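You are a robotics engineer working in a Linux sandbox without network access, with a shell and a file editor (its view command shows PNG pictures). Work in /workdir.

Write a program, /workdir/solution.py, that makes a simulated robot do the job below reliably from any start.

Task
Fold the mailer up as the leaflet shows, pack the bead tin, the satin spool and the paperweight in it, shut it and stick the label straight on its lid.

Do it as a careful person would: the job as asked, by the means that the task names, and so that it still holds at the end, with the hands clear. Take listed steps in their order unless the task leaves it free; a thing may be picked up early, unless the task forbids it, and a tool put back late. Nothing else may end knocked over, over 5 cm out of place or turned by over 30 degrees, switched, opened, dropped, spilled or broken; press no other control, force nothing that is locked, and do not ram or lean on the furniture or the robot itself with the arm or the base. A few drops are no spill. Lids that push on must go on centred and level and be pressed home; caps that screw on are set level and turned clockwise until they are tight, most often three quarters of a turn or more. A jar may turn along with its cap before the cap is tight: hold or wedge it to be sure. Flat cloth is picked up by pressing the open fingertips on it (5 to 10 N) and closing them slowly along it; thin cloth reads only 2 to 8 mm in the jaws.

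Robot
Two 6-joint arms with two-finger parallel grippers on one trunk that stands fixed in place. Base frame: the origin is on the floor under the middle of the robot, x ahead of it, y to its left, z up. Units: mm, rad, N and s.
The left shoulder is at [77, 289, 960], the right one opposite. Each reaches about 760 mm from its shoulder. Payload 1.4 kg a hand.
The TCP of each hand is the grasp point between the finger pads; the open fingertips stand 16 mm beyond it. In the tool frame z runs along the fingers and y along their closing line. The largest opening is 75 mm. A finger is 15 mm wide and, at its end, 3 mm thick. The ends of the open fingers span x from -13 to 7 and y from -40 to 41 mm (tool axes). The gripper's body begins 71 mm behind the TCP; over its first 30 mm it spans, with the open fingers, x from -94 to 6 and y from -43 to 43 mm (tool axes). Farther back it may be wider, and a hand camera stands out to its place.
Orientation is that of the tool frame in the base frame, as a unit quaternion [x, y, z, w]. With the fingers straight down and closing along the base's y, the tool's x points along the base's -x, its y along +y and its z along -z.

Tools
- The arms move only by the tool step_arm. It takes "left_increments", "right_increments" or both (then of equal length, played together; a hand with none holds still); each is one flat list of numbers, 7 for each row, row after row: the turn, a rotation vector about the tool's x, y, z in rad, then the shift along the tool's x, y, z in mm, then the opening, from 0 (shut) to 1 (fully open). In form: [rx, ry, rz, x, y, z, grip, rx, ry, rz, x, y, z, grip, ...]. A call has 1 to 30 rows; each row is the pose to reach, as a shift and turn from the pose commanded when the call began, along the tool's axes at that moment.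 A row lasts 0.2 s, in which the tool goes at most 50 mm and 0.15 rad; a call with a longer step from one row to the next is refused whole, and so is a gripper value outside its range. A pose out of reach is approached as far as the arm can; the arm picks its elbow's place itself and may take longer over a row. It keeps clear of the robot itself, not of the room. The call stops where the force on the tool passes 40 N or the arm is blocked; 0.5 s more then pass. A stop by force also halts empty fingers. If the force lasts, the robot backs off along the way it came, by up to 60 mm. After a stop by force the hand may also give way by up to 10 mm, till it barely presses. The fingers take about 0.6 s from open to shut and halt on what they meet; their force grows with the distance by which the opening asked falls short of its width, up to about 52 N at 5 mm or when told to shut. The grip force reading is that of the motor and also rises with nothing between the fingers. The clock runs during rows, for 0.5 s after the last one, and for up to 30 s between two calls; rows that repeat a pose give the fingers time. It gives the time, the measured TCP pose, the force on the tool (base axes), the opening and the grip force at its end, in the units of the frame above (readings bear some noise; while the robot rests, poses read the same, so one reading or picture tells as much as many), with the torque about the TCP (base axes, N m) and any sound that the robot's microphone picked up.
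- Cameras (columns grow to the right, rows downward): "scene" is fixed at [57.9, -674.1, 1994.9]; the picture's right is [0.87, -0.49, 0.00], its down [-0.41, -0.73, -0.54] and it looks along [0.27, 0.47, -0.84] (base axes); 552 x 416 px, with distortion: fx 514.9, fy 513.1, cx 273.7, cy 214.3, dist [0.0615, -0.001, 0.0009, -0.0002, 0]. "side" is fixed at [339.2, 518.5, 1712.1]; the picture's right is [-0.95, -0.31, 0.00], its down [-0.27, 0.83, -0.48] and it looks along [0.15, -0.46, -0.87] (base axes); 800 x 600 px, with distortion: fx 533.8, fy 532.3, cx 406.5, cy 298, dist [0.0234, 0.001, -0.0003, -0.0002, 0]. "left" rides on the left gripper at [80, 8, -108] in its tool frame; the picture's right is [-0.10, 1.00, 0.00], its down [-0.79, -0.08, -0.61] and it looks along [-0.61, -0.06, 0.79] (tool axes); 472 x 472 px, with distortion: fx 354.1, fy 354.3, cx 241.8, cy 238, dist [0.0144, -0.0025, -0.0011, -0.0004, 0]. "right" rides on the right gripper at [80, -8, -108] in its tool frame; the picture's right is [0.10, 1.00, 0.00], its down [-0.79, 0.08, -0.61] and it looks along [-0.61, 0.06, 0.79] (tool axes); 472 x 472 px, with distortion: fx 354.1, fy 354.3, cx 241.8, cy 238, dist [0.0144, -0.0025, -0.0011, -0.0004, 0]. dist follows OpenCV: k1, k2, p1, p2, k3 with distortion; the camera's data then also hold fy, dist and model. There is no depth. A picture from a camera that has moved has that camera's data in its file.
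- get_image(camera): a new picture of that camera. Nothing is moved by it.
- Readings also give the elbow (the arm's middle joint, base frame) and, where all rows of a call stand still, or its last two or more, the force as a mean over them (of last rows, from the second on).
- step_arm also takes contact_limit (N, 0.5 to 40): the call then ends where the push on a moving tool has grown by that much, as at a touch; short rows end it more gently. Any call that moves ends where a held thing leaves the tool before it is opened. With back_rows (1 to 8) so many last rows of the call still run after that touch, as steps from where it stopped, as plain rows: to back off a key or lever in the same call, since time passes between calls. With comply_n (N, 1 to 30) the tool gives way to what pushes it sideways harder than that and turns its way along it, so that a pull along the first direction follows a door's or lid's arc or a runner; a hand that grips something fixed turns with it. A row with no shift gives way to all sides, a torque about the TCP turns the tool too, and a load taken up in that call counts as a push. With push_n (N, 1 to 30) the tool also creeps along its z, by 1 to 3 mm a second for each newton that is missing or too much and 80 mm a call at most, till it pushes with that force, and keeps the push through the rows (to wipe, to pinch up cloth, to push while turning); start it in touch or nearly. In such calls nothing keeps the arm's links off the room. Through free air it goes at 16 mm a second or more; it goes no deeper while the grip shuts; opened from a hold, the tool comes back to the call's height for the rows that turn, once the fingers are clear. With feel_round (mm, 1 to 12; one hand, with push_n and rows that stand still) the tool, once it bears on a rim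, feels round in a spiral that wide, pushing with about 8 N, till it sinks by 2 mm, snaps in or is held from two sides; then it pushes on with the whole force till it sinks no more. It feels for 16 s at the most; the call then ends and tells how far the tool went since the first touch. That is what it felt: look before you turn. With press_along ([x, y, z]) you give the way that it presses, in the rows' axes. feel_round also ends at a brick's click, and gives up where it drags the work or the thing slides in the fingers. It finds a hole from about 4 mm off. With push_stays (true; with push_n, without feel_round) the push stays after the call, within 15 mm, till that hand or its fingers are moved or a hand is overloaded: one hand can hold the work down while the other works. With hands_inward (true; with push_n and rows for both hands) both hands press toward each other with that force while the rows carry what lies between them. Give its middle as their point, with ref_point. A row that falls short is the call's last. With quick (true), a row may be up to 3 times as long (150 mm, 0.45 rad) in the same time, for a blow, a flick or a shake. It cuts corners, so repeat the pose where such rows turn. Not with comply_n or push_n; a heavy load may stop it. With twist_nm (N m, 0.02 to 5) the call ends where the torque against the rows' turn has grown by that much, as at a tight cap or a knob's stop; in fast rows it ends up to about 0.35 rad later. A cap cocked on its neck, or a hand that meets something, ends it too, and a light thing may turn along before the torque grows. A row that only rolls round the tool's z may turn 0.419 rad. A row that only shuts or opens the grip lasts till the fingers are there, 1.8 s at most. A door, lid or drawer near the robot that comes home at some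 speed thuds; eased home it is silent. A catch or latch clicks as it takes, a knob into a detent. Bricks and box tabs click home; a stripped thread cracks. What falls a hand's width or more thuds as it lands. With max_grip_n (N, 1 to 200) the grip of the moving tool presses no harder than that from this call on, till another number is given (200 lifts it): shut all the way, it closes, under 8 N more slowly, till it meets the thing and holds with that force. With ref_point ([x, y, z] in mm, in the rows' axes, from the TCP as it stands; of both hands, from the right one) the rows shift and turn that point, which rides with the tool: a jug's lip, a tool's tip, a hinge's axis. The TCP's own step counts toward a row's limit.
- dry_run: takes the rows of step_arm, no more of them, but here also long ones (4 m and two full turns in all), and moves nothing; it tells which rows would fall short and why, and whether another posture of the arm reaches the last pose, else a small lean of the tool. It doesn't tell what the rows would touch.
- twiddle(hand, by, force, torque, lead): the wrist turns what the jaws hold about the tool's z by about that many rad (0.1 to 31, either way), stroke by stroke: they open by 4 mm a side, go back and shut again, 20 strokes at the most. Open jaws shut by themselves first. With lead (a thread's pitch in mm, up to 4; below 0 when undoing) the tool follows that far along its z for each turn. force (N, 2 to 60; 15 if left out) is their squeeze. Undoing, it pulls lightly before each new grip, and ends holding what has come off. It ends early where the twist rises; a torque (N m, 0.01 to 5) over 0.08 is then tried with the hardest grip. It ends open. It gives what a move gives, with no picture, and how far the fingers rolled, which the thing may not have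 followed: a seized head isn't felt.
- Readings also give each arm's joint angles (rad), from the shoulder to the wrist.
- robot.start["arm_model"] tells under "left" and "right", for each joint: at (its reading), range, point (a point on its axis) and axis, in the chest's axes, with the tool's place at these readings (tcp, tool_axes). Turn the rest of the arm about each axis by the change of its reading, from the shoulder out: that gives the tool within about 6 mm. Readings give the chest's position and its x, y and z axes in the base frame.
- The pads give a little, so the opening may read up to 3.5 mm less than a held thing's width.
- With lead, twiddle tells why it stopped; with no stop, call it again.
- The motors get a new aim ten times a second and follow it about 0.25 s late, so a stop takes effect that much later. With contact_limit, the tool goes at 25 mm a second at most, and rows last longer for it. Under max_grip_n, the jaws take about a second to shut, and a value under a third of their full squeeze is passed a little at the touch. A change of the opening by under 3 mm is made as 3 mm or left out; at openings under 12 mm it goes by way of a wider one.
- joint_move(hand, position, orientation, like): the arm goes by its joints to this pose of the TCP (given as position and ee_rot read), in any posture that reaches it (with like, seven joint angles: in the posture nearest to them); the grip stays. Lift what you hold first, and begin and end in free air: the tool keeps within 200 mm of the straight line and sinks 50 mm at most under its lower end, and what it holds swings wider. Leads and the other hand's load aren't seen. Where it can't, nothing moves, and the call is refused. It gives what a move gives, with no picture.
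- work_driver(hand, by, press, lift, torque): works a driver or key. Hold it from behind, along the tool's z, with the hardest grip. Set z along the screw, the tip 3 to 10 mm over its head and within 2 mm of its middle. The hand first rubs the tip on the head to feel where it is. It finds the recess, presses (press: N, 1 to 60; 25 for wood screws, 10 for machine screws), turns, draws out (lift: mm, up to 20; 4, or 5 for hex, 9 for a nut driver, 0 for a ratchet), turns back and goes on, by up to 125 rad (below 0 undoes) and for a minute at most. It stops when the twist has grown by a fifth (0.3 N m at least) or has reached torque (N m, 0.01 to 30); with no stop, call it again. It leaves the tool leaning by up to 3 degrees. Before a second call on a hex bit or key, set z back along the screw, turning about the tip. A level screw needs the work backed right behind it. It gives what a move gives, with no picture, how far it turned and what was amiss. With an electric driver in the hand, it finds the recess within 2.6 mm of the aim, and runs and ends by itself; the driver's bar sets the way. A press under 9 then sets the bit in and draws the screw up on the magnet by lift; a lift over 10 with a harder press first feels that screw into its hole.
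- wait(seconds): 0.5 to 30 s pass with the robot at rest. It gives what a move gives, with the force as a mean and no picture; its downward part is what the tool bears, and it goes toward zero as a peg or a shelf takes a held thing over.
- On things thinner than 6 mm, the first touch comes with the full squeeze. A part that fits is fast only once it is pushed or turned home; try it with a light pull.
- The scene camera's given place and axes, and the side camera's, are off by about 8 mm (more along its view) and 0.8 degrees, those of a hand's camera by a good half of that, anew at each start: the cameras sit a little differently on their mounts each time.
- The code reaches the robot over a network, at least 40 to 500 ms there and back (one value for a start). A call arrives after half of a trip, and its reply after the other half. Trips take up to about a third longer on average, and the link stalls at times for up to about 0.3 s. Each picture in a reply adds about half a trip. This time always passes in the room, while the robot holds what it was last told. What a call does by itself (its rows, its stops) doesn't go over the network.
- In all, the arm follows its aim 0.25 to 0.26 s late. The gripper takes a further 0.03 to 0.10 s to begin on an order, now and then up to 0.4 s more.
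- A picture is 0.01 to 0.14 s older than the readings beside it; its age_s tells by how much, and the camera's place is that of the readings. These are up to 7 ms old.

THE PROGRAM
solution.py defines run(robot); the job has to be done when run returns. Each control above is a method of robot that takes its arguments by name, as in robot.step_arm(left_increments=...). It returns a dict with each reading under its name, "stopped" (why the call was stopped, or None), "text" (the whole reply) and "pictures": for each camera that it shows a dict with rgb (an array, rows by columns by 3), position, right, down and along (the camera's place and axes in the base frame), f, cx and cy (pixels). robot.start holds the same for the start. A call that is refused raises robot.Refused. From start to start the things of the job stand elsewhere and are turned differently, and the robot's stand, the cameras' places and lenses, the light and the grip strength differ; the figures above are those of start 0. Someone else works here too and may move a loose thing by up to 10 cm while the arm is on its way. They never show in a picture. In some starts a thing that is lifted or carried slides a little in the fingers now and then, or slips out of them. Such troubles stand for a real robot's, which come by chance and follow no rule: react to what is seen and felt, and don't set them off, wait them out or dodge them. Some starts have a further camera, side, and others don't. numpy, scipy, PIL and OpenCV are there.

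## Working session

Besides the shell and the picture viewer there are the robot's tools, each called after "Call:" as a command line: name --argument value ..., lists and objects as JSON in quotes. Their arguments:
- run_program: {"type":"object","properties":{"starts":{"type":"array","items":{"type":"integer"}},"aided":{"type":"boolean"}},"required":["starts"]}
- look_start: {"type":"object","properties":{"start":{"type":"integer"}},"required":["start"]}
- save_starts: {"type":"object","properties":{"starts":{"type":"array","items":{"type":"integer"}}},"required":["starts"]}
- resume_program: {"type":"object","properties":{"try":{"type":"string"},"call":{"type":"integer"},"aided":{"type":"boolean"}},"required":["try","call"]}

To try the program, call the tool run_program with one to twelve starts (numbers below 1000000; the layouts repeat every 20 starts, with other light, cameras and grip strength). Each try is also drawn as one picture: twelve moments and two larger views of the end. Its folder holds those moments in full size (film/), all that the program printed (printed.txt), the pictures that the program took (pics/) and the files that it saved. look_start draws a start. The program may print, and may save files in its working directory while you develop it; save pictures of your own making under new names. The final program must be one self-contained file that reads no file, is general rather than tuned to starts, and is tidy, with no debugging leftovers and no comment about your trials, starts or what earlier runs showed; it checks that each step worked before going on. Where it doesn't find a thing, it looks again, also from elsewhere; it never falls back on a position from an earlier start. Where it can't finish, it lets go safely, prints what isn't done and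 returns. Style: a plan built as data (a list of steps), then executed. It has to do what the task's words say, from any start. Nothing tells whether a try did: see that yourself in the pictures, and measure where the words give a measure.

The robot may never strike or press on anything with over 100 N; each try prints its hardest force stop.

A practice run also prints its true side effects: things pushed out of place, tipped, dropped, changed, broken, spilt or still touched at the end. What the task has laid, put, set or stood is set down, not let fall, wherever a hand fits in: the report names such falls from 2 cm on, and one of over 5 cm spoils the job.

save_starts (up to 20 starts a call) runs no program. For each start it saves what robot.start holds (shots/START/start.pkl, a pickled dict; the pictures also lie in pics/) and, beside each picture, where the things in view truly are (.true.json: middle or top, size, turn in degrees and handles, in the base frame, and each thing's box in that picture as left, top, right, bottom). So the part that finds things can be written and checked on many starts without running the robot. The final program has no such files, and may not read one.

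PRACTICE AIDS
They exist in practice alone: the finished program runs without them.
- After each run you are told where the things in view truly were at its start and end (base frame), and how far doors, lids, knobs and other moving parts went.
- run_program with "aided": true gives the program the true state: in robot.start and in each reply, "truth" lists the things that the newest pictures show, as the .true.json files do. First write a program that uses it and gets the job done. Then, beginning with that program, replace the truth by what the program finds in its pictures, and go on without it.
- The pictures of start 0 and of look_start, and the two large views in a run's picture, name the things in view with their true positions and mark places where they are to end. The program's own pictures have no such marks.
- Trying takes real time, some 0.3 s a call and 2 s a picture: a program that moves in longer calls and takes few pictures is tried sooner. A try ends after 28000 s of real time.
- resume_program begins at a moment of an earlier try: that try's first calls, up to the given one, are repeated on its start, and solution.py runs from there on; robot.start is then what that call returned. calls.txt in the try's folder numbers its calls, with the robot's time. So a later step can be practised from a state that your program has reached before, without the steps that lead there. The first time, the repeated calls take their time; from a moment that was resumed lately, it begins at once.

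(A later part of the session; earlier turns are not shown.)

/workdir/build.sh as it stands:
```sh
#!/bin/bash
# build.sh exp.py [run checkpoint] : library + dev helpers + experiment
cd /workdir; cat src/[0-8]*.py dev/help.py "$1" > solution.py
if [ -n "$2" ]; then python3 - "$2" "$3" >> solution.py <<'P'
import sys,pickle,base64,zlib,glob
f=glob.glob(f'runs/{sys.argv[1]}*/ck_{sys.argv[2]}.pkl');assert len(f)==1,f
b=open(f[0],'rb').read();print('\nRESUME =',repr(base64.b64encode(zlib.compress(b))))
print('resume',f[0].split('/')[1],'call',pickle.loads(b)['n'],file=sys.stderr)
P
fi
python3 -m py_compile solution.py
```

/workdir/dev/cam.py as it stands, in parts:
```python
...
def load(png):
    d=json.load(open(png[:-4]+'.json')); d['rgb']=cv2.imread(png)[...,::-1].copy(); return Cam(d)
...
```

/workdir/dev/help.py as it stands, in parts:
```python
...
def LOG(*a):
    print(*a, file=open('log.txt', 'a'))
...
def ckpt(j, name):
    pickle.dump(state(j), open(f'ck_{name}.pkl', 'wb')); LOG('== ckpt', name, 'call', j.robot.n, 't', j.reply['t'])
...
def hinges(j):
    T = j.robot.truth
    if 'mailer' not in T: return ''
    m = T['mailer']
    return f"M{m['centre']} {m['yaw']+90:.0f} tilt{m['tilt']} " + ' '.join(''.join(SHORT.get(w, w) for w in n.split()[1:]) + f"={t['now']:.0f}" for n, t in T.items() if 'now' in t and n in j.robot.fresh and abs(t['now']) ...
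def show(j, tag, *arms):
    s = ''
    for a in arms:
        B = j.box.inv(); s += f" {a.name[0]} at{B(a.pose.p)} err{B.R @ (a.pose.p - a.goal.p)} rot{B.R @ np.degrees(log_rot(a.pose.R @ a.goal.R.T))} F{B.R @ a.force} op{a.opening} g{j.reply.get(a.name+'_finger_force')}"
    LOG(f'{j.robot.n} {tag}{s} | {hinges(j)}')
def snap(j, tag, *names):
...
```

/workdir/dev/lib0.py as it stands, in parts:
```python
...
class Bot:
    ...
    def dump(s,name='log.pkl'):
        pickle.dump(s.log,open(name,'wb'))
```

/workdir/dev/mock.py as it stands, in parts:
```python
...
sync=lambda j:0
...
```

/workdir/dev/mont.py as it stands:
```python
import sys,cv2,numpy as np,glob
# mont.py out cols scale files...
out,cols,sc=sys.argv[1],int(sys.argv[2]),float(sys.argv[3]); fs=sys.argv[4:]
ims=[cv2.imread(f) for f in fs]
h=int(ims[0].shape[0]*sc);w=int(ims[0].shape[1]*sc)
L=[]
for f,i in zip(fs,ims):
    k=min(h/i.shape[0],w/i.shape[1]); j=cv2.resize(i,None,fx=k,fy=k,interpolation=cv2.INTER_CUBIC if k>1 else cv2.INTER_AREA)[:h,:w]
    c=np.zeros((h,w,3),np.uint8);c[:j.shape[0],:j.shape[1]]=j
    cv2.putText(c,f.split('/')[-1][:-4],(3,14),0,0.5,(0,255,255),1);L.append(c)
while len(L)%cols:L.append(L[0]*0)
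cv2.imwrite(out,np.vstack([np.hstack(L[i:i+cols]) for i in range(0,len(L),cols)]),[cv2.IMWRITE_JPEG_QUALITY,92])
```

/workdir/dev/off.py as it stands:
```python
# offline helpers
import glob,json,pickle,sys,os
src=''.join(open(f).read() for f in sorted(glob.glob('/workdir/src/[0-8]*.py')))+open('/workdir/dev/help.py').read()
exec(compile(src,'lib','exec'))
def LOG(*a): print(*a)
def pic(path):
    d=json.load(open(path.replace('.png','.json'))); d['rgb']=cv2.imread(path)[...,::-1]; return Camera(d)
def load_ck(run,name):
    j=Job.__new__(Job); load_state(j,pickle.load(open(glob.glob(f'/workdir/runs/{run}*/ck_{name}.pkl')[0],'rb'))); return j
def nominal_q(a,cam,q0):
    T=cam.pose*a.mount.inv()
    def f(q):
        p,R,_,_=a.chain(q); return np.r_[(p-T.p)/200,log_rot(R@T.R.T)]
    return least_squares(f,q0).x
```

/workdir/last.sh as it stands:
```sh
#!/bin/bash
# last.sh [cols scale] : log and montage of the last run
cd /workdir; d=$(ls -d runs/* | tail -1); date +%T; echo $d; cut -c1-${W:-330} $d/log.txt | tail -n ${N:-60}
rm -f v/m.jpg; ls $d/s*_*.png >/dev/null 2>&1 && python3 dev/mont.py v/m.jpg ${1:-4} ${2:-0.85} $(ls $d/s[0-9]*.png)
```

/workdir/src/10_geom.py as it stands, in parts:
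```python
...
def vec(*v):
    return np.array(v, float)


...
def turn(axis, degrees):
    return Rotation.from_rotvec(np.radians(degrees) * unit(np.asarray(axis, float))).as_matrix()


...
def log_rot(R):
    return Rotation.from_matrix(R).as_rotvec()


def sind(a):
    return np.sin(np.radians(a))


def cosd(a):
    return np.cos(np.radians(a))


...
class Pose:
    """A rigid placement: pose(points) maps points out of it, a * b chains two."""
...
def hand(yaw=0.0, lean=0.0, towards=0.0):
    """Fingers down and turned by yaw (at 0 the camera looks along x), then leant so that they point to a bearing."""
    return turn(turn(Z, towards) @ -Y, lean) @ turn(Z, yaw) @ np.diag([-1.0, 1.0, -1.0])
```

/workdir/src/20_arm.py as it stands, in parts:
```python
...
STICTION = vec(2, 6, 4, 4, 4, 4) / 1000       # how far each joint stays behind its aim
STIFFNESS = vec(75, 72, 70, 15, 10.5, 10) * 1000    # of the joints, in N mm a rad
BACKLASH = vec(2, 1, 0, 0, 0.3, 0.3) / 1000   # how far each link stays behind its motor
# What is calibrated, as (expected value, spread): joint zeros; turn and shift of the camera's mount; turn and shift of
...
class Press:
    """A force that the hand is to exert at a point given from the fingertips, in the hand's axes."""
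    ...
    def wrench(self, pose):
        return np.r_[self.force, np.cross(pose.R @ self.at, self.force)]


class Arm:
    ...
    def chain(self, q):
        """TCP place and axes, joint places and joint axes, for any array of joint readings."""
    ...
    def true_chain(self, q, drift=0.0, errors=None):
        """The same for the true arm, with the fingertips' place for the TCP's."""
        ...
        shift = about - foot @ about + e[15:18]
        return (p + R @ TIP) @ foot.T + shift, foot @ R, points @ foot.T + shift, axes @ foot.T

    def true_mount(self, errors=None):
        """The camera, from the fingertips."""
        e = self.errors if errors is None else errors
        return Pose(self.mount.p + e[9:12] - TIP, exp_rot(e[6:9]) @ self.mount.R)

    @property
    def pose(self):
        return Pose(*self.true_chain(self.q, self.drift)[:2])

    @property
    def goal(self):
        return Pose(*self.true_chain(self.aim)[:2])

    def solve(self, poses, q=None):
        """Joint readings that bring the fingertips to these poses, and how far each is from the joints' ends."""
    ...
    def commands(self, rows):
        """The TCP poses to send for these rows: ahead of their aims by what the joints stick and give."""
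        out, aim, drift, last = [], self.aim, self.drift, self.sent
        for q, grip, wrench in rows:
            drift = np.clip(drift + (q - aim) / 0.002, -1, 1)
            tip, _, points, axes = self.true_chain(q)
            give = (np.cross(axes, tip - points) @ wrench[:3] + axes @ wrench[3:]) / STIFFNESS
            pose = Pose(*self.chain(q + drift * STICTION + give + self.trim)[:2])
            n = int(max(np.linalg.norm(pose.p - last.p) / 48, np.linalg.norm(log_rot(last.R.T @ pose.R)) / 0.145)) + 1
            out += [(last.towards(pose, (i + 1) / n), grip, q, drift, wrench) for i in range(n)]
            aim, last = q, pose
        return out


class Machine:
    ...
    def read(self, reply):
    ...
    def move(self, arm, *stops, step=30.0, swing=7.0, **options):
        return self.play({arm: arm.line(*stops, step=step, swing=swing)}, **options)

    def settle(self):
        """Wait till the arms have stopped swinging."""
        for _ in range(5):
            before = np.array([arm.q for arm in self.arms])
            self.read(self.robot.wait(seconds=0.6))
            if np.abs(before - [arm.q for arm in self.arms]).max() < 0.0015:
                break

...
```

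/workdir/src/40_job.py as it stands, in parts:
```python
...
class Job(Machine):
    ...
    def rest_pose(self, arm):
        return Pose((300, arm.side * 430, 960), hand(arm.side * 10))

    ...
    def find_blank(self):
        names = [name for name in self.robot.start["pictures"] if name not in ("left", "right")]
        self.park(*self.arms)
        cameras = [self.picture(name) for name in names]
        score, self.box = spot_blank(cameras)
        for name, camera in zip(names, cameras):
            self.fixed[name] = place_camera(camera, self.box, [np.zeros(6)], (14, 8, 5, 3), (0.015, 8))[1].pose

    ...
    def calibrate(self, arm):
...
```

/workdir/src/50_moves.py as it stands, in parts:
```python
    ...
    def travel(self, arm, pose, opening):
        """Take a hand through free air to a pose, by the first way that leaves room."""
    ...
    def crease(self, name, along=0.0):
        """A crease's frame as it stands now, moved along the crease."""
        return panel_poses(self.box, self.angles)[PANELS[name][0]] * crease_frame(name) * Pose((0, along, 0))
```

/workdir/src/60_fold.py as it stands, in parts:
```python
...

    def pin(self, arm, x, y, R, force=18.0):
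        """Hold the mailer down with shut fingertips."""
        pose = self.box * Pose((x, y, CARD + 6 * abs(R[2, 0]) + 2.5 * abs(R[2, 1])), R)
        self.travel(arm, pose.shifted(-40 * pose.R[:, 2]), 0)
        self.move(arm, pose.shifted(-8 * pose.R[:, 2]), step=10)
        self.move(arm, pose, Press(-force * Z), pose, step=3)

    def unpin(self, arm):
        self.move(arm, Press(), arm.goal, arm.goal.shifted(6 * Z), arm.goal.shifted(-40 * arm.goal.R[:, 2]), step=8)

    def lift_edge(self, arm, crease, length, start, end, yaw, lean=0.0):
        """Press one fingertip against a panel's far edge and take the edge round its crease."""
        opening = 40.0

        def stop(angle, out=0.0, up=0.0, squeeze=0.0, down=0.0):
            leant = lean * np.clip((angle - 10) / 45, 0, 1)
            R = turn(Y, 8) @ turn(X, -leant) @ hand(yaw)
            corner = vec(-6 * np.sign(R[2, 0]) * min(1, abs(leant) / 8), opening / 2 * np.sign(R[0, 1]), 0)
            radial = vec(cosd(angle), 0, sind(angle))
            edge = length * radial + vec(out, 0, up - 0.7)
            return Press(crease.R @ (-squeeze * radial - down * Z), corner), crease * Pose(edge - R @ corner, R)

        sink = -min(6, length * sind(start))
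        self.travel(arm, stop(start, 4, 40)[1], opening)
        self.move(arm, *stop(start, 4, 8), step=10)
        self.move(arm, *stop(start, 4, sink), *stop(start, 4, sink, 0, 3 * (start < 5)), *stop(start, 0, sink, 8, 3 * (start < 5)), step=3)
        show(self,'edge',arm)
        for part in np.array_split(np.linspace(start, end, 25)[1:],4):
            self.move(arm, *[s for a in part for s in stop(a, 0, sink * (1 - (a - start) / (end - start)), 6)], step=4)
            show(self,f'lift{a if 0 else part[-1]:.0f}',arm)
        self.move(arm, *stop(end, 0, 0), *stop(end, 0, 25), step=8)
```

```bash
cd /workdir && ./last.sh 4 0.8
```

```text
00:03:34
runs/024_start14
   travel left 46 floor 0
70 hold l at[25.  59.9  2.1] err[-0.   4.9 -1.6] rot[1.  0.1 0.3] F[ 0.7  2.9 21.3] op0.0 g40.8 | M[356.0, 108.0, 741.0] 2 tilt0 
   travel right 15 stand 0
73 edge r at[-91.5 -49.3   3.5] err[ 6.1 -4.3  0.3] rot[-0.9 -1.3  0.3] F[-6.5  4.1  1.5] op40.7 g3.5 | M[358.0, 107.0, 741.0] 3 tilt0 
74 lift28 r at[-65.7 -45.7  31.5] err[24.4 -0.7 -1.5] rot[ 0.2 -4.3 -0.2] F[-1.4 -4.2  0.2] op40.0 g0.1 | M[360.0, 107.0, 741.0] 4 tilt0 
75 lift56 r at[-56.4 -48.9  47.2] err[13.3 -3.9 -8.5] rot[-0.8 -2.6 -0.3] F[-0.2  0.8 -0.4] op40.0 g0.0 | M[360.0, 107.0, 741.0] 4 tilt0 
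76 lift84 r at[-44.3 -50.2  49.5] err[ -3.5  -5.2 -16.8] rot[-1.5  1.1  0. ] F[-2.1 -2.5 -0.3] op40.0 g0.1 | M[360.0, 106.0, 741.0] 4 tilt0 
77 lift112 r at[-32.  -50.4  41.7] err[-21.5  -5.5 -20.2] rot[-1.8  4.2 -0.1] F[-1.8 -1.8  0.3] op40.0 g0.0 | M[360.0, 106.0, 741.0] 4 tilt0 
80 snap f | M[360.0, 106.0, 741.0] 4 tilt0 
   travel left 53 other arm 0
== ckpt front call 82 t 146.8
   travel right 43 floor 0
85 hold r at[ 14.6 -44.7  -1.7] err[-0.4 -4.7 -6.4] rot[-0.8  0.4 -0.5] F[-2.8 -2.3 21.6] op0.0 g40.9 | M[360.0, 106.0, 741.0] 4 tilt0 
   travel left 53 left lid wing 0
88 edge l at[ 91.2 104.2   2.6] err[-3.5  1.2 -0.6] rot[-0.2  0.3  0. ] F[9.5 0.3 5.1] op40.5 g2.1 | M[360.0, 106.0, 741.0] 4 tilt0 
89 lift21 l at[48.7 98.8 12.5] err[-42.    1.8 -13.6] rot[ 1.   8.4 -1.8] F[ 3.  -0.  -2.1] op40.0 g0.0 | M[358.0, 106.0, 741.0] 5 tilt0 
90 lift42 l at[ 45.9 101.6  27. ] err[-33.3   4.  -19.5] rot[ 2.7  7.1 -1.6] F[1.2 0.4 0.6] op40.0 g0.2 | M[358.0, 106.0, 741.0] 5 tilt0 
91 lift64 l at[ 36.9 104.5  36.4] err[-24.5   6.4 -24.5] rot[ 3.8  5.2 -1.5] F[ 3.   0.3 -1.3] op40.0 g0.0 | M[358.0, 106.0, 741.0] 5 tilt0 
92 lift85 l at[ 25.9 105.7  45.1] err[-14.    7.6 -21.8] rot[ 4.1  2.9 -0.9] F[ 2.7 -0.6 -0.4] op40.0 g0.0 | M[358.0, 106.0, 741.0] 5 tilt0 
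95 snap b | M[358.0, 106.0, 741.0] 5 tilt0 
== ckpt back call 95 t 173.0
```

```bash
cd /workdir && cat > dev/e5.py <<'E'
def experiment(j):
    if not j.resumed:
        j.find_blank(); j.calibrate(j.left); j.calibrate(j.right); ckpt(j,'cal')
    D=[]
    for A in j.arms:
        s=A.side
        for k,(x,y,R) in enumerate(((0,s*50,hand(0)),(0,0,hand(0,40,-s*90)),(20,s*20,hand(-s*70,30,-s*60)))):
            j.pin(A,x,y,R,8); T=A.goal
            for F in ((0,0,-8),(0,0,-26),(6,0,-22),(-6,0,-22),(0,6,-22),(0,-6,-22),(0,0,-14)):
                j.move(A,Press(F),T,T); D.append((s,k,F,A.q.copy(),A.aim.copy(),A.sent.p,A.sent.R,A.force,A.errors,A.drift))
            j.unpin(A)
        j.travel(A,j.rest_pose(A),75)
    pickle.dump(D,open('flex.pkl','wb')); LOG(hinges(j))
E
./build.sh dev/e5.py && python3 dev/mock.py 14; python3 dev/mock.py 2;python3 dev/mock.py 5
```

```text
mock t 115 ok
mock t 117 ok
EXC
mock t 58 Traceback (most recent call last):
  File "solution.py", line 800, in run
  File "solution.py", line 819, in experiment
  File "solution.py", line 694, in pin
  File "solution.py", line 665, in travel
Failed: the right hand cannot reach [475.  -5. 782.]
```

Call:
run_program --starts '[14,2,5]' --aided true

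```text
start 14: the program ran to its end; ended at 225 s after 129 calls; force stops 0; side effects: order box is still touched; picture: runs/025_start14/film.png
truly, at the start (base frame, mm): mailer middle [356.0, 108.0, 741.0], turned -88.0 degrees; bead tin middle [399.0, -214.0, 758.0], turned -74.0 degrees; mailer inside top [360.0, 108.0, 743.0], turned -88.0 degrees; satin spool middle [312.0, -230.0, 758.0], turned -74.0 degrees; paperweight middle [482.0, -185.0, 758.0], turned -68.0 degrees; label middle [371.0, 424.0, 815.0], turned -107.0 degrees; mailer left outer wall middle [352.0, 228.0, 741.0], turned to -0.0 degrees (shut 90.0, open 0.0); mailer left wall top middle [350.0, 263.0, 741.0], turned to 0.0 degrees (shut 90.0, open 0.0); mailer left front ear middle [268.0, 213.0, 741.0], turned to -0.0 degrees (shut 90.0, open 0.0); mailer left back ear middle [436.0, 220.0, 741.0], turned to 0.0 degrees (shut 90.0, open 0.0); mailer front wall middle [271.0, 105.0, 741.0], turned to 0.0 degrees (shut 90.0, open 0.0); mailer left inner wall middle [349.0, 297.0, 741.0], turned to 0.0 degrees (shut 90.0, open 0.0); mailer back wall middle [442.0, 111.0, 741.0], turned to -0.0 degrees (shut 90.0, open 0.0); mailer left lid wing middle [522.0, 215.0, 741.0], turned to 0.0 degrees (shut 90.0, open 0.0); mailer lid middle [526.0, 115.0, 741.0], turned to -0.0 degrees (shut 90.0, open 0.0); mailer right outer wall middle [361.0, -12.0, 741.0], turned to -0.0 degrees (shut 90.0, open 0.0)
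truly, at the end (base frame, mm): mailer middle [358.0, 109.0, 742.0], turned -88.0 degrees; bead tin middle [399.0, -214.0, 758.0], turned -74.0 degrees; mailer inside top [362.0, 109.0, 743.0], turned -88.0 degrees; satin spool middle [312.0, -230.0, 758.0], turned -74.0 degrees; paperweight middle [482.0, -185.0, 758.0], turned -68.0 degrees; label middle [371.0, 424.0, 815.0], turned -107.0 degrees; mailer back wall middle [443.0, 112.0, 742.0], turned to 0.0 degrees (shut 90.0, open 0.0); mailer right outer wall middle [362.0, -11.0, 742.0], turned to 0.0 degrees (shut 90.0, open 0.0); mailer right back ear middle [446.0, 4.0, 742.0], turned to 0.0 degrees (shut 90.0, open 0.0); mailer front wall middle [273.0, 106.0, 742.0], turned to 0.0 degrees (shut 90.0, open 0.0); mailer right wall top middle [364.0, -46.0, 742.0], turned to -0.0 degrees (shut 90.0, open 0.0); mailer right front ear middle [278.0, -3.0, 742.0], turned to 0.0 degrees (shut 90.0, open 0.0); mailer left outer wall middle [353.0, 229.0, 742.0], turned to 0.0 degrees (shut 90.0, open 0.0); mailer left back ear middle [438.0, 221.0, 742.0], turned to 0.0 degrees (shut 90.0, open 0.0); mailer lid middle [527.0, 115.0, 742.0], turned to -0.0 degrees (shut 90.0, open 0.0); mailer right inner wall middle [365.0, -80.0, 742.0], turned to -0.0 degrees (shut 90.0, open 0.0)
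truly, parts that move: mailer left outer wall turns from 90 (shut) to 0 (open) degrees: -0 at the start, -0 to -0 on the way, 0 at the end; mailer left wall top turns from 90 (shut) to 0 (open) degrees: 0 at the start, 0 to 0 on the way, -0 at the end; mailer left front ear turns from 90 (shut) to 0 (open) degrees: -0 at the start, -0 to -0 on the way, 0 at the end; mailer left back ear turns from 90 (shut) to 0 (open) degrees: 0 at the start, 0 to 0 on the way, 0 at the end; mailer front wall turns from 90 (shut) to 0 (open) degrees: 0 at the start, 0 to 0 on the way, 0 at the end; mailer left inner wall turns from 90 (shut) to 0 (open) degrees: 0 at the start, 0 to 0 on the way, -0 at the end; mailer back wall turns from 90 (shut) to 0 (open) degrees: -0 at the start, -0 to -0 on the way, 0 at the end; mailer left lid wing turns from 90 (shut) to 0 (open) degrees: 0 at the start, 0 to 0 on the way, 0 at the end
EXC

start 2: the program ran to its end; ended at 144 s after 81 calls; force stops 0; side effects: order box is still touched; picture: runs/025_start2/film.png
truly, at the start (base frame, mm): mailer middle [299.0, 158.0, 741.0], turned -79.0 degrees; bead tin middle [390.0, -183.0, 758.0], turned 67.0 degrees; mailer inside top [303.0, 159.0, 743.0], turned -79.0 degrees; satin spool middle [468.0, -225.0, 758.0], turned 67.0 degrees; paperweight middle [307.0, -154.0, 758.0], turned 73.0 degrees; label middle [341.0, 496.0, 815.0], turned -86.0 degrees; mailer back wall middle [383.0, 174.0, 741.0], turned to -0.0 degrees (shut 90.0, open 0.0); mailer left back ear middle [361.0, 280.0, 741.0], turned to 0.0 degrees (shut 90.0, open 0.0); mailer left outer wall middle [277.0, 276.0, 741.0], turned to -0.0 degrees (shut 90.0, open 0.0); mailer lid middle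 [465.0, 189.0, 741.0], turned to -0.0 degrees (shut 90.0, open 0.0); mailer left wall top middle [270.0, 310.0, 741.0], turned to 0.0 degrees (shut 90.0, open 0.0); mailer left lid wing middle [447.0, 288.0, 741.0], turned to 0.0 degrees (shut 90.0, open 0.0); mailer front wall middle [215.0, 142.0, 741.0], turned to 0.0 degrees (shut 90.0, open 0.0); mailer right back ear middle [401.0, 67.0, 741.0], turned to 0.0 degrees (shut 90.0, open 0.0); mailer left front ear middle [196.0, 249.0, 741.0], turned to -0.0 degrees (shut 90.0, open 0.0); mailer left inner wall middle [264.0, 344.0, 741.0], turned to 0.0 degrees (shut 90.0, open 0.0)
truly, at the end (base frame, mm): mailer middle [299.0, 158.0, 741.0], turned -79.0 degrees; bead tin middle [390.0, -183.0, 758.0], turned 67.0 degrees; mailer inside top [303.0, 158.0, 743.0], turned -79.0 degrees; satin spool middle [468.0, -225.0, 758.0], turned 67.0 degrees; paperweight middle [307.0, -154.0, 758.0], turned 73.0 degrees; label middle [341.0, 496.0, 815.0], turned -86.0 degrees; mailer front wall middle [215.0, 142.0, 742.0], turned to 0.0 degrees (shut 90.0, open 0.0); mailer back wall middle [383.0, 173.0, 741.0], turned to 0.0 degrees (shut 90.0, open 0.0); mailer left outer wall middle [277.0, 276.0, 742.0], turned to 0.0 degrees (shut 90.0, open 0.0); mailer left front ear middle [196.0, 249.0, 742.0], turned to 0.0 degrees (shut 90.0, open 0.0); mailer left back ear middle [361.0, 280.0, 742.0], turned to 0.0 degrees (shut 90.0, open 0.0); mailer right outer wall middle [321.0, 40.0, 741.0], turned to 0.0 degrees (shut 90.0, open 0.0); mailer left wall top middle [270.0, 310.0, 742.0], turned to -0.0 degrees (shut 90.0, open 0.0); mailer right front ear middle [236.0, 35.0, 742.0], turned to 0.0 degrees (shut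 90.0, open 0.0); mailer right back ear middle [402.0, 66.0, 741.0], turned to 0.0 degrees (shut 90.0, open 0.0); mailer right wall top middle [328.0, 5.0, 741.0], turned to -0.0 degrees (shut 90.0, open 0.0)
truly, parts that move: mailer back wall turns from 90 (shut) to 0 (open) degrees: -0 at the start, -0 to -0 on the way, 0 at the end; mailer left back ear turns from 90 (shut) to 0 (open) degrees: 0 at the start, 0 to 0 on the way, 0 at the end; mailer left outer wall turns from 90 (shut) to 0 (open) degrees: -0 at the start, -0 to -0 on the way, 0 at the end; mailer lid turns from 90 (shut) to 0 (open) degrees: -0 at the start, -0 to -0 on the way, -0 at the end; mailer left wall top turns from 90 (shut) to 0 (open) degrees: 0 at the start, 0 to 0 on the way, -0 at the end; mailer left lid wing turns from 90 (shut) to 0 (open) degrees: 0 at the start, 0 to 0 on the way, 0 at the end; mailer front wall turns from 90 (shut) to 0 (open) degrees: 0 at the start, 0 to 0 on the way, 0 at the end; mailer right back ear turns from 90 (shut) to 0 (open) degrees: 0 at the start, 0 to 0 on the way, 0 at the end
EXC

start 5: the program ran to its end; ended at 193 s after 98 calls; force stops 0; side effects: none; picture: runs/025_start5/film.png
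truly, at the start (base frame, mm): mailer middle [456.0, 39.0, 741.0], turned -70.0 degrees; bead tin middle [451.0, -263.0, 758.0], turned -81.0 degrees; mailer inside top [460.0, 40.0, 743.0], turned -70.0 degrees; satin spool middle [362.0, -267.0, 758.0], turned -81.0 degrees; paperweight middle [537.0, -245.0, 758.0], turned -75.0 degrees; label middle [385.0, 387.0, 815.0], turned -107.0 degrees; mailer left front ear middle [340.0, 112.0, 741.0], turned to -0.0 degrees (shut 90.0, open 0.0); mailer front wall middle [376.0, 10.0, 741.0], turned to 0.0 degrees (shut 90.0, open 0.0); mailer left outer wall middle [415.0, 152.0, 741.0], turned to -0.0 degrees (shut 90.0, open 0.0); mailer left wall top middle [403.0, 184.0, 741.0], turned to 0.0 degrees (shut 90.0, open 0.0); mailer left inner wall middle [391.0, 217.0, 741.0], turned to 0.0 degrees (shut 90.0, open 0.0); mailer left back ear middle [498.0, 170.0, 741.0], turned to 0.0 degrees (shut 90.0, open 0.0); mailer right front ear middle [414.0, -92.0, 741.0], turned to -0.0 degrees (shut 90.0, open 0.0); mailer back wall middle [536.0, 68.0, 741.0], turned to -0.0 degrees (shut 90.0, open 0.0); mailer right outer wall middle [497.0, -74.0, 741.0], turned to -0.0 degrees (shut 90.0, open 0.0); mailer right wall top middle [509.0, -107.0, 741.0], turned to 0.0 degrees (shut 90.0, open 0.0)
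truly, at the end (base frame, mm): mailer middle [457.0, 38.0, 741.0], turned -70.0 degrees; bead tin middle [451.0, -263.0, 758.0], turned -81.0 degrees; mailer inside top [460.0, 39.0, 743.0], turned -70.0 degrees; satin spool middle [362.0, -267.0, 758.0], turned -81.0 degrees; paperweight middle [537.0, -245.0, 758.0], turned -75.0 degrees; label middle [385.0, 387.0, 815.0], turned -107.0 degrees; label feeder middle [421.0, 376.0, 777.0], turned -107.0 degrees; order picking board middle [450.0, -258.0, 744.0], turned -81.0 degrees; mailer left inner wall middle [392.0, 215.0, 742.0], turned to -0.0 degrees (shut 90.0, open 0.0); mailer left wall top middle [404.0, 183.0, 742.0], turned to -0.0 degrees (shut 90.0, open 0.0); mailer left outer wall middle [416.0, 150.0, 742.0], turned to 0.0 degrees (shut 90.0, open 0.0); mailer left front ear middle [341.0, 111.0, 742.0], turned to 0.0 degrees (shut 90.0, open 0.0); mailer left back ear middle [499.0, 169.0, 742.0], turned to 0.0 degrees (shut 90.0, open 0.0); mailer right front ear middle [415.0, -93.0, 742.0], turned to 0.0 degrees (shut 90.0, open 0.0); mailer left lid wing middle [582.0, 190.0, 742.0], turned to 0.0 degrees (shut 90.0, open 0.0); mailer right inner wall middle [521.0, -140.0, 742.0], turned to -0.0 degrees (shut 90.0, open 0.0)
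truly, parts that move: mailer left front ear turns from 90 (shut) to 0 (open) degrees: -0 at the start, -0 to -0 on the way, 0 at the end; mailer front wall turns from 90 (shut) to 0 (open) degrees: 0 at the start, 0 to 0 on the way, 0 at the end; mailer left outer wall turns from 90 (shut) to 0 (open) degrees: -0 at the start, -0 to -0 on the way, 0 at the end; mailer left wall top turns from 90 (shut) to 0 (open) degrees: 0 at the start, 0 to 0 on the way, -0 at the end; mailer left inner wall turns from 90 (shut) to 0 (open) degrees: 0 at the start, 0 to 0 on the way, -0 at the end; mailer left back ear turns from 90 (shut) to 0 (open) degrees: 0 at the start, 0 to 0 on the way, 0 at the end; mailer right front ear turns from 90 (shut) to 0 (open) degrees: -0 at the start, -0 to -0 on the way, 0 at the end; mailer back wall turns from 90 (shut) to 0 (open) degrees: -0 at the start, -0 to -0 on the way, 0 at the end
EXC
```

```bash
cd /workdir && for s in 14 2 5; do grep -v "travel" runs/025_start$s/log.txt | grep -v "^ *\(File\|~\|\^\|exp\|j\.\|return\|self\.\|raise\)" | cut -c1-260; done
```

```text
left 9 0.48 [ 0.4 -0.1 -0.2 -1.2  0.3 -1.  -0.2 -0.4 -0.   0.3 -0.5 -0.3 -0.4 -0.2  0.  -1.2 -0.1  0.3  1.2 -0.4 -0.5  0.3]
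right 9 0.95 [ 0.3  1.8 -1.3  0.7  0.5 -0.5  0.1  0.6  0.2  1.2 -1.2 -2.2  2.2 -0.2  0.1 -0.1  0.3  0.8 -0.7 -0.4  0.6  0.1]
== ckpt cal call 64 t 113.8
   call 129 ['stops so far: 1', 'stopped in row 4 (right hand): the arm was blocked (hand on something outside); the commanded pose is now the measured one'] stopped in row 4 (right hand): the arm was blocked (hand on something outside); the commanded pose is 
Traceback (most recent call last):
<run_path>.Failed: the arm stopped short: stopped in row 4 (right hand): the arm was blocked (hand on something outside); the commanded pose is now the measured one

left 9 0.49 [ 0.1  0.6  0.1 -0.2  0.1  0.1 -0.5  1.5  0.6 -1.5  1.2  0.8 -0.2 -0.6 -0.3  0.   0.3  0.5 -0.2 -0.4 -0.1  0.2]
right 9 0.38 [-0.3  0.5 -0.2  0.5 -0.2  0.4  0.5  1.2  0.   1.  -0.6  1.   0.6 -0.5 -0.3  0.3  0.4  0.4  0.3 -0.7 -0.5 -0.4]
== ckpt cal call 65 t 115.5
   call 81 ["left hand out of reach, approached as far as the arm can: row 5 (row 5: the arm would meet the robot's body; short by 10.0 mm and 0.052 rad)"] None
Traceback (most recent call last):
<run_path>.Failed: the arm stopped short: out of reach

left 8 0.42 [-0.1  0.2 -0.4 -0.1  0.3  0.4 -0.4 -1.   0.2 -0.6  1.  -1.5 -0.4 -0.4  0.   0.1 -0.   0.3  0.3 -0.2 -0.6  0.4]
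right 9 0.47 [-0.2  0.7  0.1 -0.2 -0.3 -0.1 -0.5  0.7 -0.8  0.9  0.9  0.9  0.4 -1.1  0.1  0.5  0.1  0.7  0.4 -0.4 -0.8 -0.3]
== ckpt cal call 64 t 127.3
Traceback (most recent call last):
<run_path>.Failed: the right hand cannot reach [475.  -5. 782.]
```

```bash
cd /workdir && cat > dev/e5.py <<'E'
def experiment(j):
    D=[]
    for A in j.arms:
        s=A.side
        for k,(x,y,R) in enumerate(((0,s*50,hand(0)),(0,0,hand(0,40,-s*90)),(20,s*20,hand(-s*70,30,-s*60)))):
            try:
                j.pin(A,x,y,R,8); T=A.goal
                for F in ((0,0,-8),(0,0,-20),(6,0,-18),(-6,0,-18),(0,6,-18),(0,-6,-18),(0,0,-12)):
                    j.move(A,Press(F),T,T); D.append((s,k,F,A.q.copy(),A.aim.copy(),A.sent.p,A.sent.R,A.force,A.errors,A.drift))
                j.unpin(A)
            except Failed as e: LOG(e)
        j.travel(A,j.rest_pose(A),75)
    pickle.dump(D,open('flex.pkl','wb')); LOG(hinges(j))
E
./build.sh dev/e5.py 025_start14 cal
```

```text
resume 025_start14 call 64
```

Call:
resume_program --try "025_start14" --call 64

```text
start 14: the program ran to its end; ended at 229 s after 68 calls; force stops 0; side effects: none; picture: runs/026_start14/film.png
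truly, at the start (base frame, mm): mailer middle [356.0, 108.0, 741.0], turned -88.0 degrees; bead tin middle [399.0, -214.0, 758.0], turned -74.0 degrees; mailer inside top [360.0, 108.0, 743.0], turned -88.0 degrees; satin spool middle [312.0, -230.0, 758.0], turned -74.0 degrees; paperweight middle [482.0, -185.0, 758.0], turned -68.0 degrees; label middle [371.0, 424.0, 815.0], turned -107.0 degrees; mailer left outer wall middle [352.0, 228.0, 741.0], turned to -0.0 degrees (shut 90.0, open 0.0); mailer left wall top middle [350.0, 263.0, 741.0], turned to 0.0 degrees (shut 90.0, open 0.0); mailer left front ear middle [268.0, 213.0, 741.0], turned to -0.0 degrees (shut 90.0, open 0.0); mailer left back ear middle [436.0, 220.0, 741.0], turned to 0.0 degrees (shut 90.0, open 0.0); mailer front wall middle [271.0, 105.0, 741.0], turned to 0.0 degrees (shut 90.0, open 0.0); mailer left inner wall middle [349.0, 297.0, 741.0], turned to 0.0 degrees (shut 90.0, open 0.0); mailer back wall middle [442.0, 111.0, 741.0], turned to -0.0 degrees (shut 90.0, open 0.0); mailer left lid wing middle [522.0, 215.0, 741.0], turned to 0.0 degrees (shut 90.0, open 0.0); mailer lid middle [526.0, 115.0, 741.0], turned to -0.0 degrees (shut 90.0, open 0.0); mailer right outer wall middle [361.0, -12.0, 741.0], turned to -0.0 degrees (shut 90.0, open 0.0)
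truly, at the end (base frame, mm): mailer middle [357.0, 107.0, 741.0], turned -88.0 degrees; bead tin middle [399.0, -214.0, 758.0], turned -74.0 degrees; mailer inside top [361.0, 107.0, 743.0], turned -88.0 degrees; satin spool middle [312.0, -230.0, 758.0], turned -74.0 degrees; paperweight middle [482.0, -185.0, 758.0], turned -68.0 degrees; label middle [371.0, 424.0, 815.0], turned -107.0 degrees; label feeder middle [408.0, 412.0, 777.0], turned -107.0 degrees; mailer left inner wall middle [350.0, 296.0, 742.0], turned to -0.0 degrees (shut 90.0, open 0.0); mailer left wall top middle [351.0, 262.0, 742.0], turned to -0.0 degrees (shut 90.0, open 0.0); mailer left outer wall middle [352.0, 227.0, 742.0], turned to 0.0 degrees (shut 90.0, open 0.0); mailer left front ear middle [269.0, 213.0, 742.0], turned to 0.0 degrees (shut 90.0, open 0.0); order picking board middle [398.0, -209.0, 744.0], turned -74.0 degrees; mailer left back ear middle [437.0, 219.0, 742.0], turned to 0.0 degrees (shut 90.0, open 0.0); mailer left lid wing middle [523.0, 214.0, 742.0], turned to 0.0 degrees (shut 90.0, open 0.0); mailer front wall middle [272.0, 104.0, 742.0], turned to 0.1 degrees (shut 90.0, open 0.0); mailer back wall middle [443.0, 110.0, 741.0], turned to -0.0 degrees (shut 90.0, open 0.0)
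truly, parts that move: mailer left outer wall turns from 90 (shut) to 0 (open) degrees: -0 at the start, -0 to -0 on the way, 0 at the end; mailer left wall top turns from 90 (shut) to 0 (open) degrees: 0 at the start, 0 to 0 on the way, -0 at the end; mailer left front ear turns from 90 (shut) to 0 (open) degrees: -0 at the start, -0 to -0 on the way, 0 at the end; mailer left back ear turns from 90 (shut) to 0 (open) degrees: 0 at the start, 0 to 0 on the way, 0 at the end; mailer front wall turns from 90 (shut) to 0 (open) degrees: 0 at the start, 0 to 0.1 on the way, 0.1 at the end; mailer left inner wall turns from 90 (shut) to 0 (open) degrees: 0 at the start, 0 to 0 on the way, -0 at the end; mailer back wall turns from 90 (shut) to 0 (open) degrees: -0 at the start, -0 to -0 on the way, -0 at the end; mailer left lid wing turns from 90 (shut) to 0 (open) degrees: 0 at the start, 0 to 0 on the way, 0 at the end
```

```bash
cd /workdir && grep -v travel runs/026_start14/log.txt | cut -c1-200; cat > /tmp/f.py <<'E'
exec(open('dev/off.py').read())
np.set_printoptions(precision=3)
j=load_ck('025_start14','cal'); D=pickle.load(open('runs/026_start14/flex.pkl','rb'))
for a in j.arms:
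    rows=[];rhs=[];d=[x for x in D if x[0]==a.side]; ks=sorted({x[1] for x in d})
    for s,k,F,q,aim,sp,sR,force,e,dr in d:
        def f(q):
            p,R,_,_=a.chain(q); return np.r_[(p-sp)/200,log_rot(R@sR.T)]
        qc=least_squares(f,q).x; tip,R,pts,ax=a.true_chain(q); J=np.cross(ax,tip-pts)
        tau=J@np.array(F)/1000; est=np.linalg.lstsq(np.c_[J,ax*1000]/1000,(qc-q)*STIFFNESS/1000,rcond=None)[0]
        t0=a.true_chain(aim)[0]
        print(s,k,F,'tip',(tip-t0).round(1),'read',-force,'K',est[:3].round(1),'off',np.linalg.norm(sp-a.chain(q)[0]).round(0)) if k!=2 and F[2]!=-12 and F[2]!=-8 else 0
        A=np.zeros((3,6+9)); A[:,:6]=(J*tau[:,None]).T; A[:,6+3*k:9+3*k]=np.eye(3); rows.append(A); rhs.append(tip-t0)
    A=np.vstack(rows);b=np.concatenate(rhs); reg=np.c_[np.eye(6)*30,np.zeros((6,9))]
    x=np.linalg.lstsq(np.vstack([A,reg]),np.r_[b,np.zeros(6)],rcond=None)[0]
    print('c*1000',x[:6]*1000,'off',x[6:].round(1),'res',np.std(A@x-b).round(2),'cal',a.errors[18:]/9.81*1000)
E
python3 /tmp/f.py
```

```text
1 0 (0, 0, -20) tip [-0.1  0.9  0.2] read [ -0.3  -0.2 -22.8] K [ -4.4   1.1 -21.4] off 46.0
1 0 (6, 0, -18) tip [2.3 0.4 0.1] read [  3.9  -0.9 -18. ] K [  1.3   0.8 -19.1] off 37.0
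1 0 (-6, 0, -18) tip [-5.5  2.9 -0.1] read [ -5.   -0.1 -22.5] K [ -5.1  -1.  -20. ] off 66.0
1 0 (0, 6, -18) tip [1.1 3.8 0.2] read [  0.4   3.8 -20.6] K [ -0.3   4.2 -19.7] off 58.0
1 0 (0, -6, -18) tip [-1.3 -1.8  0.5] read [ -0.5  -4.9 -19.1] K [  0.4  -6.4 -19.7] off 38.0
1 1 (0, 0, -20) tip [-0.7  3.7 -2.6] read [  0.5   0.4 -22.6] K [  0.9  -1.6 -21.5] off 72.0
1 1 (6, 0, -18) tip [ 1.8  3.4 -2.3] read [  7.1  -0.9 -18.6] K [  5.3  -1.9 -18.5] off 58.0
1 1 (-6, 0, -18) tip [-5.8  4.4 -3.5] read [ -3.3  -3.  -23.2] K [ -1.7  -2.1 -20. ] off 84.0
1 1 (0, 6, -18) tip [ 0.9  5.4 -3.1] read [  3.4   4.3 -23.1] K [ -0.2   3.2 -18.7] off 81.0
1 1 (0, -6, -18) tip [-1.7  1.2 -2. ] read [  0.3  -7.1 -18.1] K [  0.9  -7.2 -18.5] off 52.0
c*1000 [  1.573   0.344   2.583   5.16   10.71  -26.089] off [ 1.3 -0.3  1.9  0.7  0.2  1.2  2.3  3.3  1.2] res 0.92 cal [ 1.231  2.024 10.914 24.656]
-1 0 (0, 0, -20) tip [-1.5 -2.2 -6. ] read [  0.5   1.8 -21.3] K [ -5.2  -5.2 -19.3] off 76.0
-1 0 (6, 0, -18) tip [ 2.  -4.5 -5.1] read [  6.5   2.4 -18. ] K [  2.2  -2.5 -17.7] off 62.0
-1 0 (-6, 0, -18) tip [-6.5 -2.1 -6.7] read [ -9.   -3.6 -19.8] K [-12.3  -7.4 -17.2] off 84.0
-1 0 (0, 6, -18) tip [-2.7  0.7 -4.9] read [  3.7  10.3 -16.7] K [ -9.9  -5.2 -17.6] off 52.0
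-1 0 (0, -6, -18) tip [-2.1 -7.4 -6.9] read [ -1.5  -5.9 -19.1] K [  2.5  -1.6 -17.4] off 91.0
-1 1 (0, 0, -20) tip [-1.9 -4.4 -8. ] read [  0.1   0.7 -21.2] K [  1.2   1.4 -19.6] off 117.0
-1 1 (6, 0, -18) tip [ 2.9 -5.9 -7.4] read [  7.4   3.1 -20.2] K [  5.7   1.8 -17.5] off 93.0
-1 1 (-6, 0, -18) tip [-6.8 -4.2 -9.2] read [ -6.8   1.4 -20.8] K [ -1.5   3.3 -17. ] off 123.0
-1 1 (0, 6, -18) tip [-2.1 -1.6 -6.5] read [  0.1   8.4 -19.5] K [  3.7   8.8 -16.9] off 81.0
-1 1 (0, -6, -18) tip [ -2.1  -7.9 -10.3] read [ -0.5  -2.5 -21.1] K [  3.9  -1.1 -16.9] off 128.0
c*1000 [ 2.637  0.88   1.952  4.359  7.303 10.167] off [-0.3 -0.1 -1.1  0.9  0.5 -0.6  1.5  2.3  0.5] res 0.42 cal [ 0.252  2.078 16.378 22.854]
```

```bash
cd /workdir && python3 - <<'E'
s=open('src/20_arm.py').read()
s=s.replace('''STIFFNESS = vec(75, 72, 70, 15, 10.5, 10) * 1000    # of the joints, in N mm a rad
''','''STIFFNESS = vec(75, 75, 72, 15.5, 11, 10) * 1000    # of the motors, in N mm a rad
FLEX = vec(2, 0.8, 2.2, 5, 9, 10) / 1e6             # of the links, which the readings don't show, in rad a N mm
''')
s=s.replace('''        return Pose(*self.true_chain(self.q, self.drift)[:2])
''','''        return Pose(*self.true_chain(self.q - FLEX * self.torques(self.q, self.wrench), self.drift)[:2])
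''')
s=s.replace('''    @property
    def pose(self):''','''    def torques(self, q, wrench):
        tip, _, points, axes = self.true_chain(q)
        return np.cross(axes, tip - points) @ wrench[:3] + axes @ wrench[3:]

    @property
    def pose(self):''')
s=s.replace('''            tip, _, points, axes = self.true_chain(q)
            give = (np.cross(axes, tip - points) @ wrench[:3] + axes @ wrench[3:]) / STIFFNESS
''','''            give = self.torques(q, wrench) * (1 / STIFFNESS + FLEX)
''')
open('src/20_arm.py','w').write(s)
s=open('src/60_fold.py').read()
s=s.replace('''def pin(self, arm, x, y, R, force=18.0):''','''def pin(self, arm, x, y, R, force=16.0, against=(0, 0, 0)):''').replace('''        self.move(arm, pose, Press(-force * Z), pose, step=3)
''','''        self.move(arm, pose, Press(-force * Z), pose, Press(self.box.R @ against - force * Z), pose, step=3)
''')
s=s.replace("opening = 40.0","opening = 56.0").replace("turn(Y, 8)","turn(Y, 5.5)")
s=s.replace("*stop(start, 0, sink, 8, 3 * (start < 5)), step=3)","*stop(start, 0, sink, 9, 2 * (start < 5)), *stop(start, 0, sink, 8, 0.5) * 2, step=3)")
s=s.replace("np.linspace(start, end, 25)[1:],4)","start+(end-start)*np.linspace(0, 1, 25)[1:]**1.5,4)")
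open('src/60_fold.py','w').write(s)
E
cat > dev/e4.py <<'E'
def experiment(j):
    L,R=j.arms
    j.pin(L,95,-15,hand(0,35,-90),against=(-3,0,0)); show(j,'hold',L)
    j.lift_edge(R,j.crease('front wall',35),63.4,0,112,-90); snap(j,'f','side','left'); sync(j)
    j.unpin(L); j.travel(L,j.rest_pose(L),75); ckpt(j,'front')
    j.pin(R,-20,75,hand(20,40,70),against=(3,0,0)); show(j,'hold',R)
    j.lift_edge(L,j.crease('back wall',103),60.5,0,70,90,35); snap(j,'b','side','right'); sync(j); ckpt(j,'back')
E
./build.sh dev/e4.py 025_start14 cal && python3 dev/mock.py 14; grep travel /tmp/mock/log.txt
```

```text
mock t 59 ok
   travel left 46 back wall 0
   travel right 24 stand 0
   travel left 46 other arm 0
   travel right 24 stand 0
   travel left 25 other arm 1resume 025_start14 call 64
```

```bash
cd /workdir && cat >> src/60_fold.py <<'E'

    def bend(self, arm, crease, length, start, end, yaw, lean=0.0, rest=90.0):
        """Take a panel by its faces and bend it round its crease."""
        def pose(angle, out):
            return crease * Pose(out * vec(cosd(angle), 0, sind(angle)), turn(Y, 90 - angle) @ turn(X, -lean) @ hand(yaw))

        def pressed(angle):
            return Press(crease.R @ vec(cosd(angle), 0, sind(angle)) * -4), pose(angle, depth)

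        first, depth = max(start, 64), length - 22
        self.travel(arm, pose(first, length + 20), 2 * length * sind(first - start) + 24)
        self.move(arm, pose(first, depth), step=10); show(self,'fork',arm)
        self.move(arm, 0, pose(first, depth)); show(self,'grip',arm)
        self.move(arm, *[s for a in np.linspace(first, end, 14) for s in pressed(a)], *pressed(end)); show(self,'over',arm)
        self.move(arm, *[s for a in np.linspace(end, rest, 6) for s in pressed(a)], Press(), pose(rest, depth)); show(self,'back',arm)
        self.move(arm, 30, pose(rest, depth))
        self.move(arm, pose(rest, length + 20), step=10); show(self,'free',arm)
E
cat > dev/e4.py <<'E'
def experiment(j):
    L,R=j.arms
    j.pin(L,95,-15,hand(0,35,-90),against=(-3,0,0)); show(j,'hold',L)
    j.lift_edge(R,j.crease('front wall',35),63.4,0,65,-90); sync(j)
    j.unpin(L); j.travel(L,j.rest_pose(L),75); ckpt(j,'lifted')
    j.bend(R,j.crease('front wall',35),63.4,j.angles['front wall'],112,-90); sync(j); snap(j,'f','side','right'); j.travel(R,j.rest_pose(R),75); ckpt(j,'front')
    j.pin(R,-20,75,hand(20,40,70),against=(3,0,0)); show(j,'hold',R)
    j.lift_edge(L,j.crease('back wall',103),60.5,0,70,90,35); snap(j,'b','side','right'); sync(j); j.settle(); ckpt(j,'back')
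E
./build.sh dev/e4.py 025_start14 cal && python3 dev/mock.py 14; grep travel /tmp/mock/log.txt
```

```text
EXC
mock t 44 Traceback (most recent call last):
  File "solution.py", line 821, in run
  File "solution.py", line 838, in experiment
  File "solution.py", line 739, in bend
  File "solution.py", line 360, in move
  File "solution.py", line 290, in line
Failed: the right hand cannot reach [306.  74. 780.]


   travel left 46 back wall 0
   travel right 24 stand 0
   travel left 54 other arm 0
   travel right 1 stand 3resume 025_start14 call 64
```

Call:
resume_program --try "025_start14" --call 64 --aided true

```text
start 14: the program ran to its end; ended at 140 s after 11 calls; force stops 0; side effects: order box back is still touched; picture: runs/027_start14/film.png
truly, at the start (base frame, mm): mailer middle [356.0, 108.0, 741.0], turned -88.0 degrees; bead tin middle [399.0, -214.0, 758.0], turned -74.0 degrees; mailer inside top [360.0, 108.0, 743.0], turned -88.0 degrees; satin spool middle [312.0, -230.0, 758.0], turned -74.0 degrees; paperweight middle [482.0, -185.0, 758.0], turned -68.0 degrees; label middle [371.0, 424.0, 815.0], turned -107.0 degrees; mailer left outer wall middle [352.0, 228.0, 741.0], turned to -0.0 degrees (shut 90.0, open 0.0); mailer left wall top middle [350.0, 263.0, 741.0], turned to 0.0 degrees (shut 90.0, open 0.0); mailer left front ear middle [268.0, 213.0, 741.0], turned to -0.0 degrees (shut 90.0, open 0.0); mailer left back ear middle [436.0, 220.0, 741.0], turned to 0.0 degrees (shut 90.0, open 0.0); mailer front wall middle [271.0, 105.0, 741.0], turned to 0.0 degrees (shut 90.0, open 0.0); mailer left inner wall middle [349.0, 297.0, 741.0], turned to 0.0 degrees (shut 90.0, open 0.0); mailer back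 wall middle [442.0, 111.0, 741.0], turned to -0.0 degrees (shut 90.0, open 0.0); mailer left lid wing middle [522.0, 215.0, 741.0], turned to 0.0 degrees (shut 90.0, open 0.0); mailer lid middle [526.0, 115.0, 741.0], turned to -0.0 degrees (shut 90.0, open 0.0); mailer right outer wall middle [361.0, -12.0, 741.0], turned to -0.0 degrees (shut 90.0, open 0.0)
truly, at the end (base frame, mm): mailer middle [356.0, 108.0, 742.0], turned -88.0 degrees; bead tin middle [399.0, -214.0, 758.0], turned -74.0 degrees; mailer inside top [360.0, 108.0, 743.0], turned -88.0 degrees; satin spool middle [312.0, -230.0, 758.0], turned -74.0 degrees; paperweight middle [482.0, -185.0, 758.0], turned -68.0 degrees; label middle [371.0, 424.0, 815.0], turned -107.0 degrees; mailer back wall middle [442.0, 111.0, 741.0], turned to 0.2 degrees (shut 90.0, open 0.0); mailer lid middle [526.0, 115.0, 742.0], turned to 0.2 degrees (shut 90.0, open 0.0); mailer front wall middle [271.0, 104.0, 742.0], turned to 0.1 degrees (shut 90.0, open 0.0); mailer right back ear middle [445.0, 2.0, 742.0], turned to 0.1 degrees (shut 90.0, open 0.0); mailer left back ear middle [436.0, 220.0, 742.0], turned to 0.1 degrees (shut 90.0, open 0.0); mailer right front ear middle [277.0, -4.0, 742.0], turned to -0.1 degrees (shut 90.0, open 0.0); mailer right lid wing middle [530.0, 14.0, 742.0], turned to 0.1 degrees (shut 90.0, open 0.0); mailer left lid wing middle [522.0, 215.0, 742.0], turned to 0.1 degrees (shut 90.0, open 0.0); mailer right outer wall middle [361.0, -12.0, 742.0], turned to 0.2 degrees (shut 90.0, open 0.0); mailer tuck flap middle [606.0, 118.0, 742.0], turned to -0.0 degrees (shut 90.0, open 0.0)
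truly, parts that move: mailer left outer wall turns from 90 (shut) to 0 (open) degrees: -0 at the start, -0 to -0 on the way, 0 at the end; mailer left wall top turns from 90 (shut) to 0 (open) degrees: 0 at the start, 0 to 0 on the way, 0 at the end; mailer left front ear turns from 90 (shut) to 0 (open) degrees: -0 at the start, -0 to -0 on the way, -0 at the end; mailer left back ear turns from 90 (shut) to 0 (open) degrees: 0 at the start, 0 to 0.1 on the way, 0.1 at the end; mailer front wall turns from 90 (shut) to 0 (open) degrees: 0 at the start, 0 to 5.3 on the way, 0.1 at the end; mailer left inner wall turns from 90 (shut) to 0 (open) degrees: 0 at the start, 0 to 0 on the way, 0 at the end; mailer back wall turns from 90 (shut) to 0 (open) degrees: -0 at the start, -0 to 12.1 on the way, 0.2 at the end; mailer left lid wing turns from 90 (shut) to 0 (open) degrees: 0 at the start, 0 to 0.1 on the way, 0.1 at the end
EXC
```

```bash
cd /workdir && ./last.sh 4 0.8
```

```text
00:12:00
runs/027_start14
   travel left 46 back wall 0
67 hold l at[ 99.3 -12.5   6.5] err[4.3 2.5 2.8] rot[-0.  -0.4  0.3] F[-0.5  2.3 21. ] op0.0 g40.8 | M[356.0, 108.0, 742.0] 2 tilt0 
   travel right 24 stand 0
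70 edge r at[-90.3 -38.    3.8] err[-0.8 -3.   0.7] rot[-1.  -0.   0.2] F[-7.7 -0.6 -0.4] op56.8 g3.6 | M[356.0, 108.0, 742.0] 2 tilt1 
71 lift8 r at[-89.6 -37.5   9. ] err[-0.7 -2.5 -3.1] rot[-0.8 -0.2  0.2] F[-5.4  1.7 -2.1] op56.6 g3.1 | M[356.0, 108.0, 744.0] 2 tilt2 bw=2
72 lift23 r at[-88.6 -37.4  20.7] err[-4.2 -2.4 -7.2] rot[-1.   0.4  0.3] F[-5.2  1.9 -1.3] op56.6 g2.5 | M[357.0, 108.0, 747.0] 2 tilt6 fw=2 bw=6
73 lift42 r at[-85.8 -37.3  33.6] err[-12.7  -2.3 -12.1] rot[-0.6  2.5  0.1] F[-5.4 -0.  -0.4] op56.6 g2.6 | M[357.0, 108.0, 750.0] 2 tilt9 fw=4 bw=9
74 lift65 r at[-81.8 -37.7  42.6] err[-28.9  -2.7 -17.9] rot[-1.1  5.5  0.2] F[-10.5  -7.9   0.4] op56.6 g3.2 | M[358.0, 108.0, 753.0] 2 tilt12 fw=5 bw=12
   call 75 ['right hand out of reach, approached as far as the arm can: row 4 (row 4: the arm would meet the other arm; short by 7.0 mm and 0.0 rad)'] None
Traceback (most recent call last):
  File "solution.py", line 821, in run
    experiment(j)
    ~~~~~~~~~~^^^
  File "solution.py", line 836, in experiment
    j.lift_edge(R,j.crease('front wall',35),63.4,0,65,-90); sync(j)
    ~~~~~~~~~~~^^^^^^^^^^^^^^^^^^^^^^^^^^^^^^^^^^^^^^^^^^^
  File "solution.py", line 725, in lift_edge
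    self.move(arm, *stop(end, 0, 0), *stop(end, 0, 25), step=8)
    ~~~~~~~~~^^^^^^^^^^^^^^^^^^^^^^^^^^^^^^^^^^^^^^^^^^^^^^^^^^
  File "solution.py", line 360, in move
    return self.play({arm: arm.line(*stops, step=step, swing=swing)}, **options)
           ~~~~~~~~~^^^^^^^^^^^^^^^^^^^^^^^^^^^^^^^^^^^^^^^^^^^^^^^^^^^^^^^^^^^^
  File "solution.py", line 356, in play
    raise Failed(f"the arm stopped short: {self.reply['stopped'] or 'out of reach'}")
<run_path>.Failed: the arm stopped short: out of reach
```

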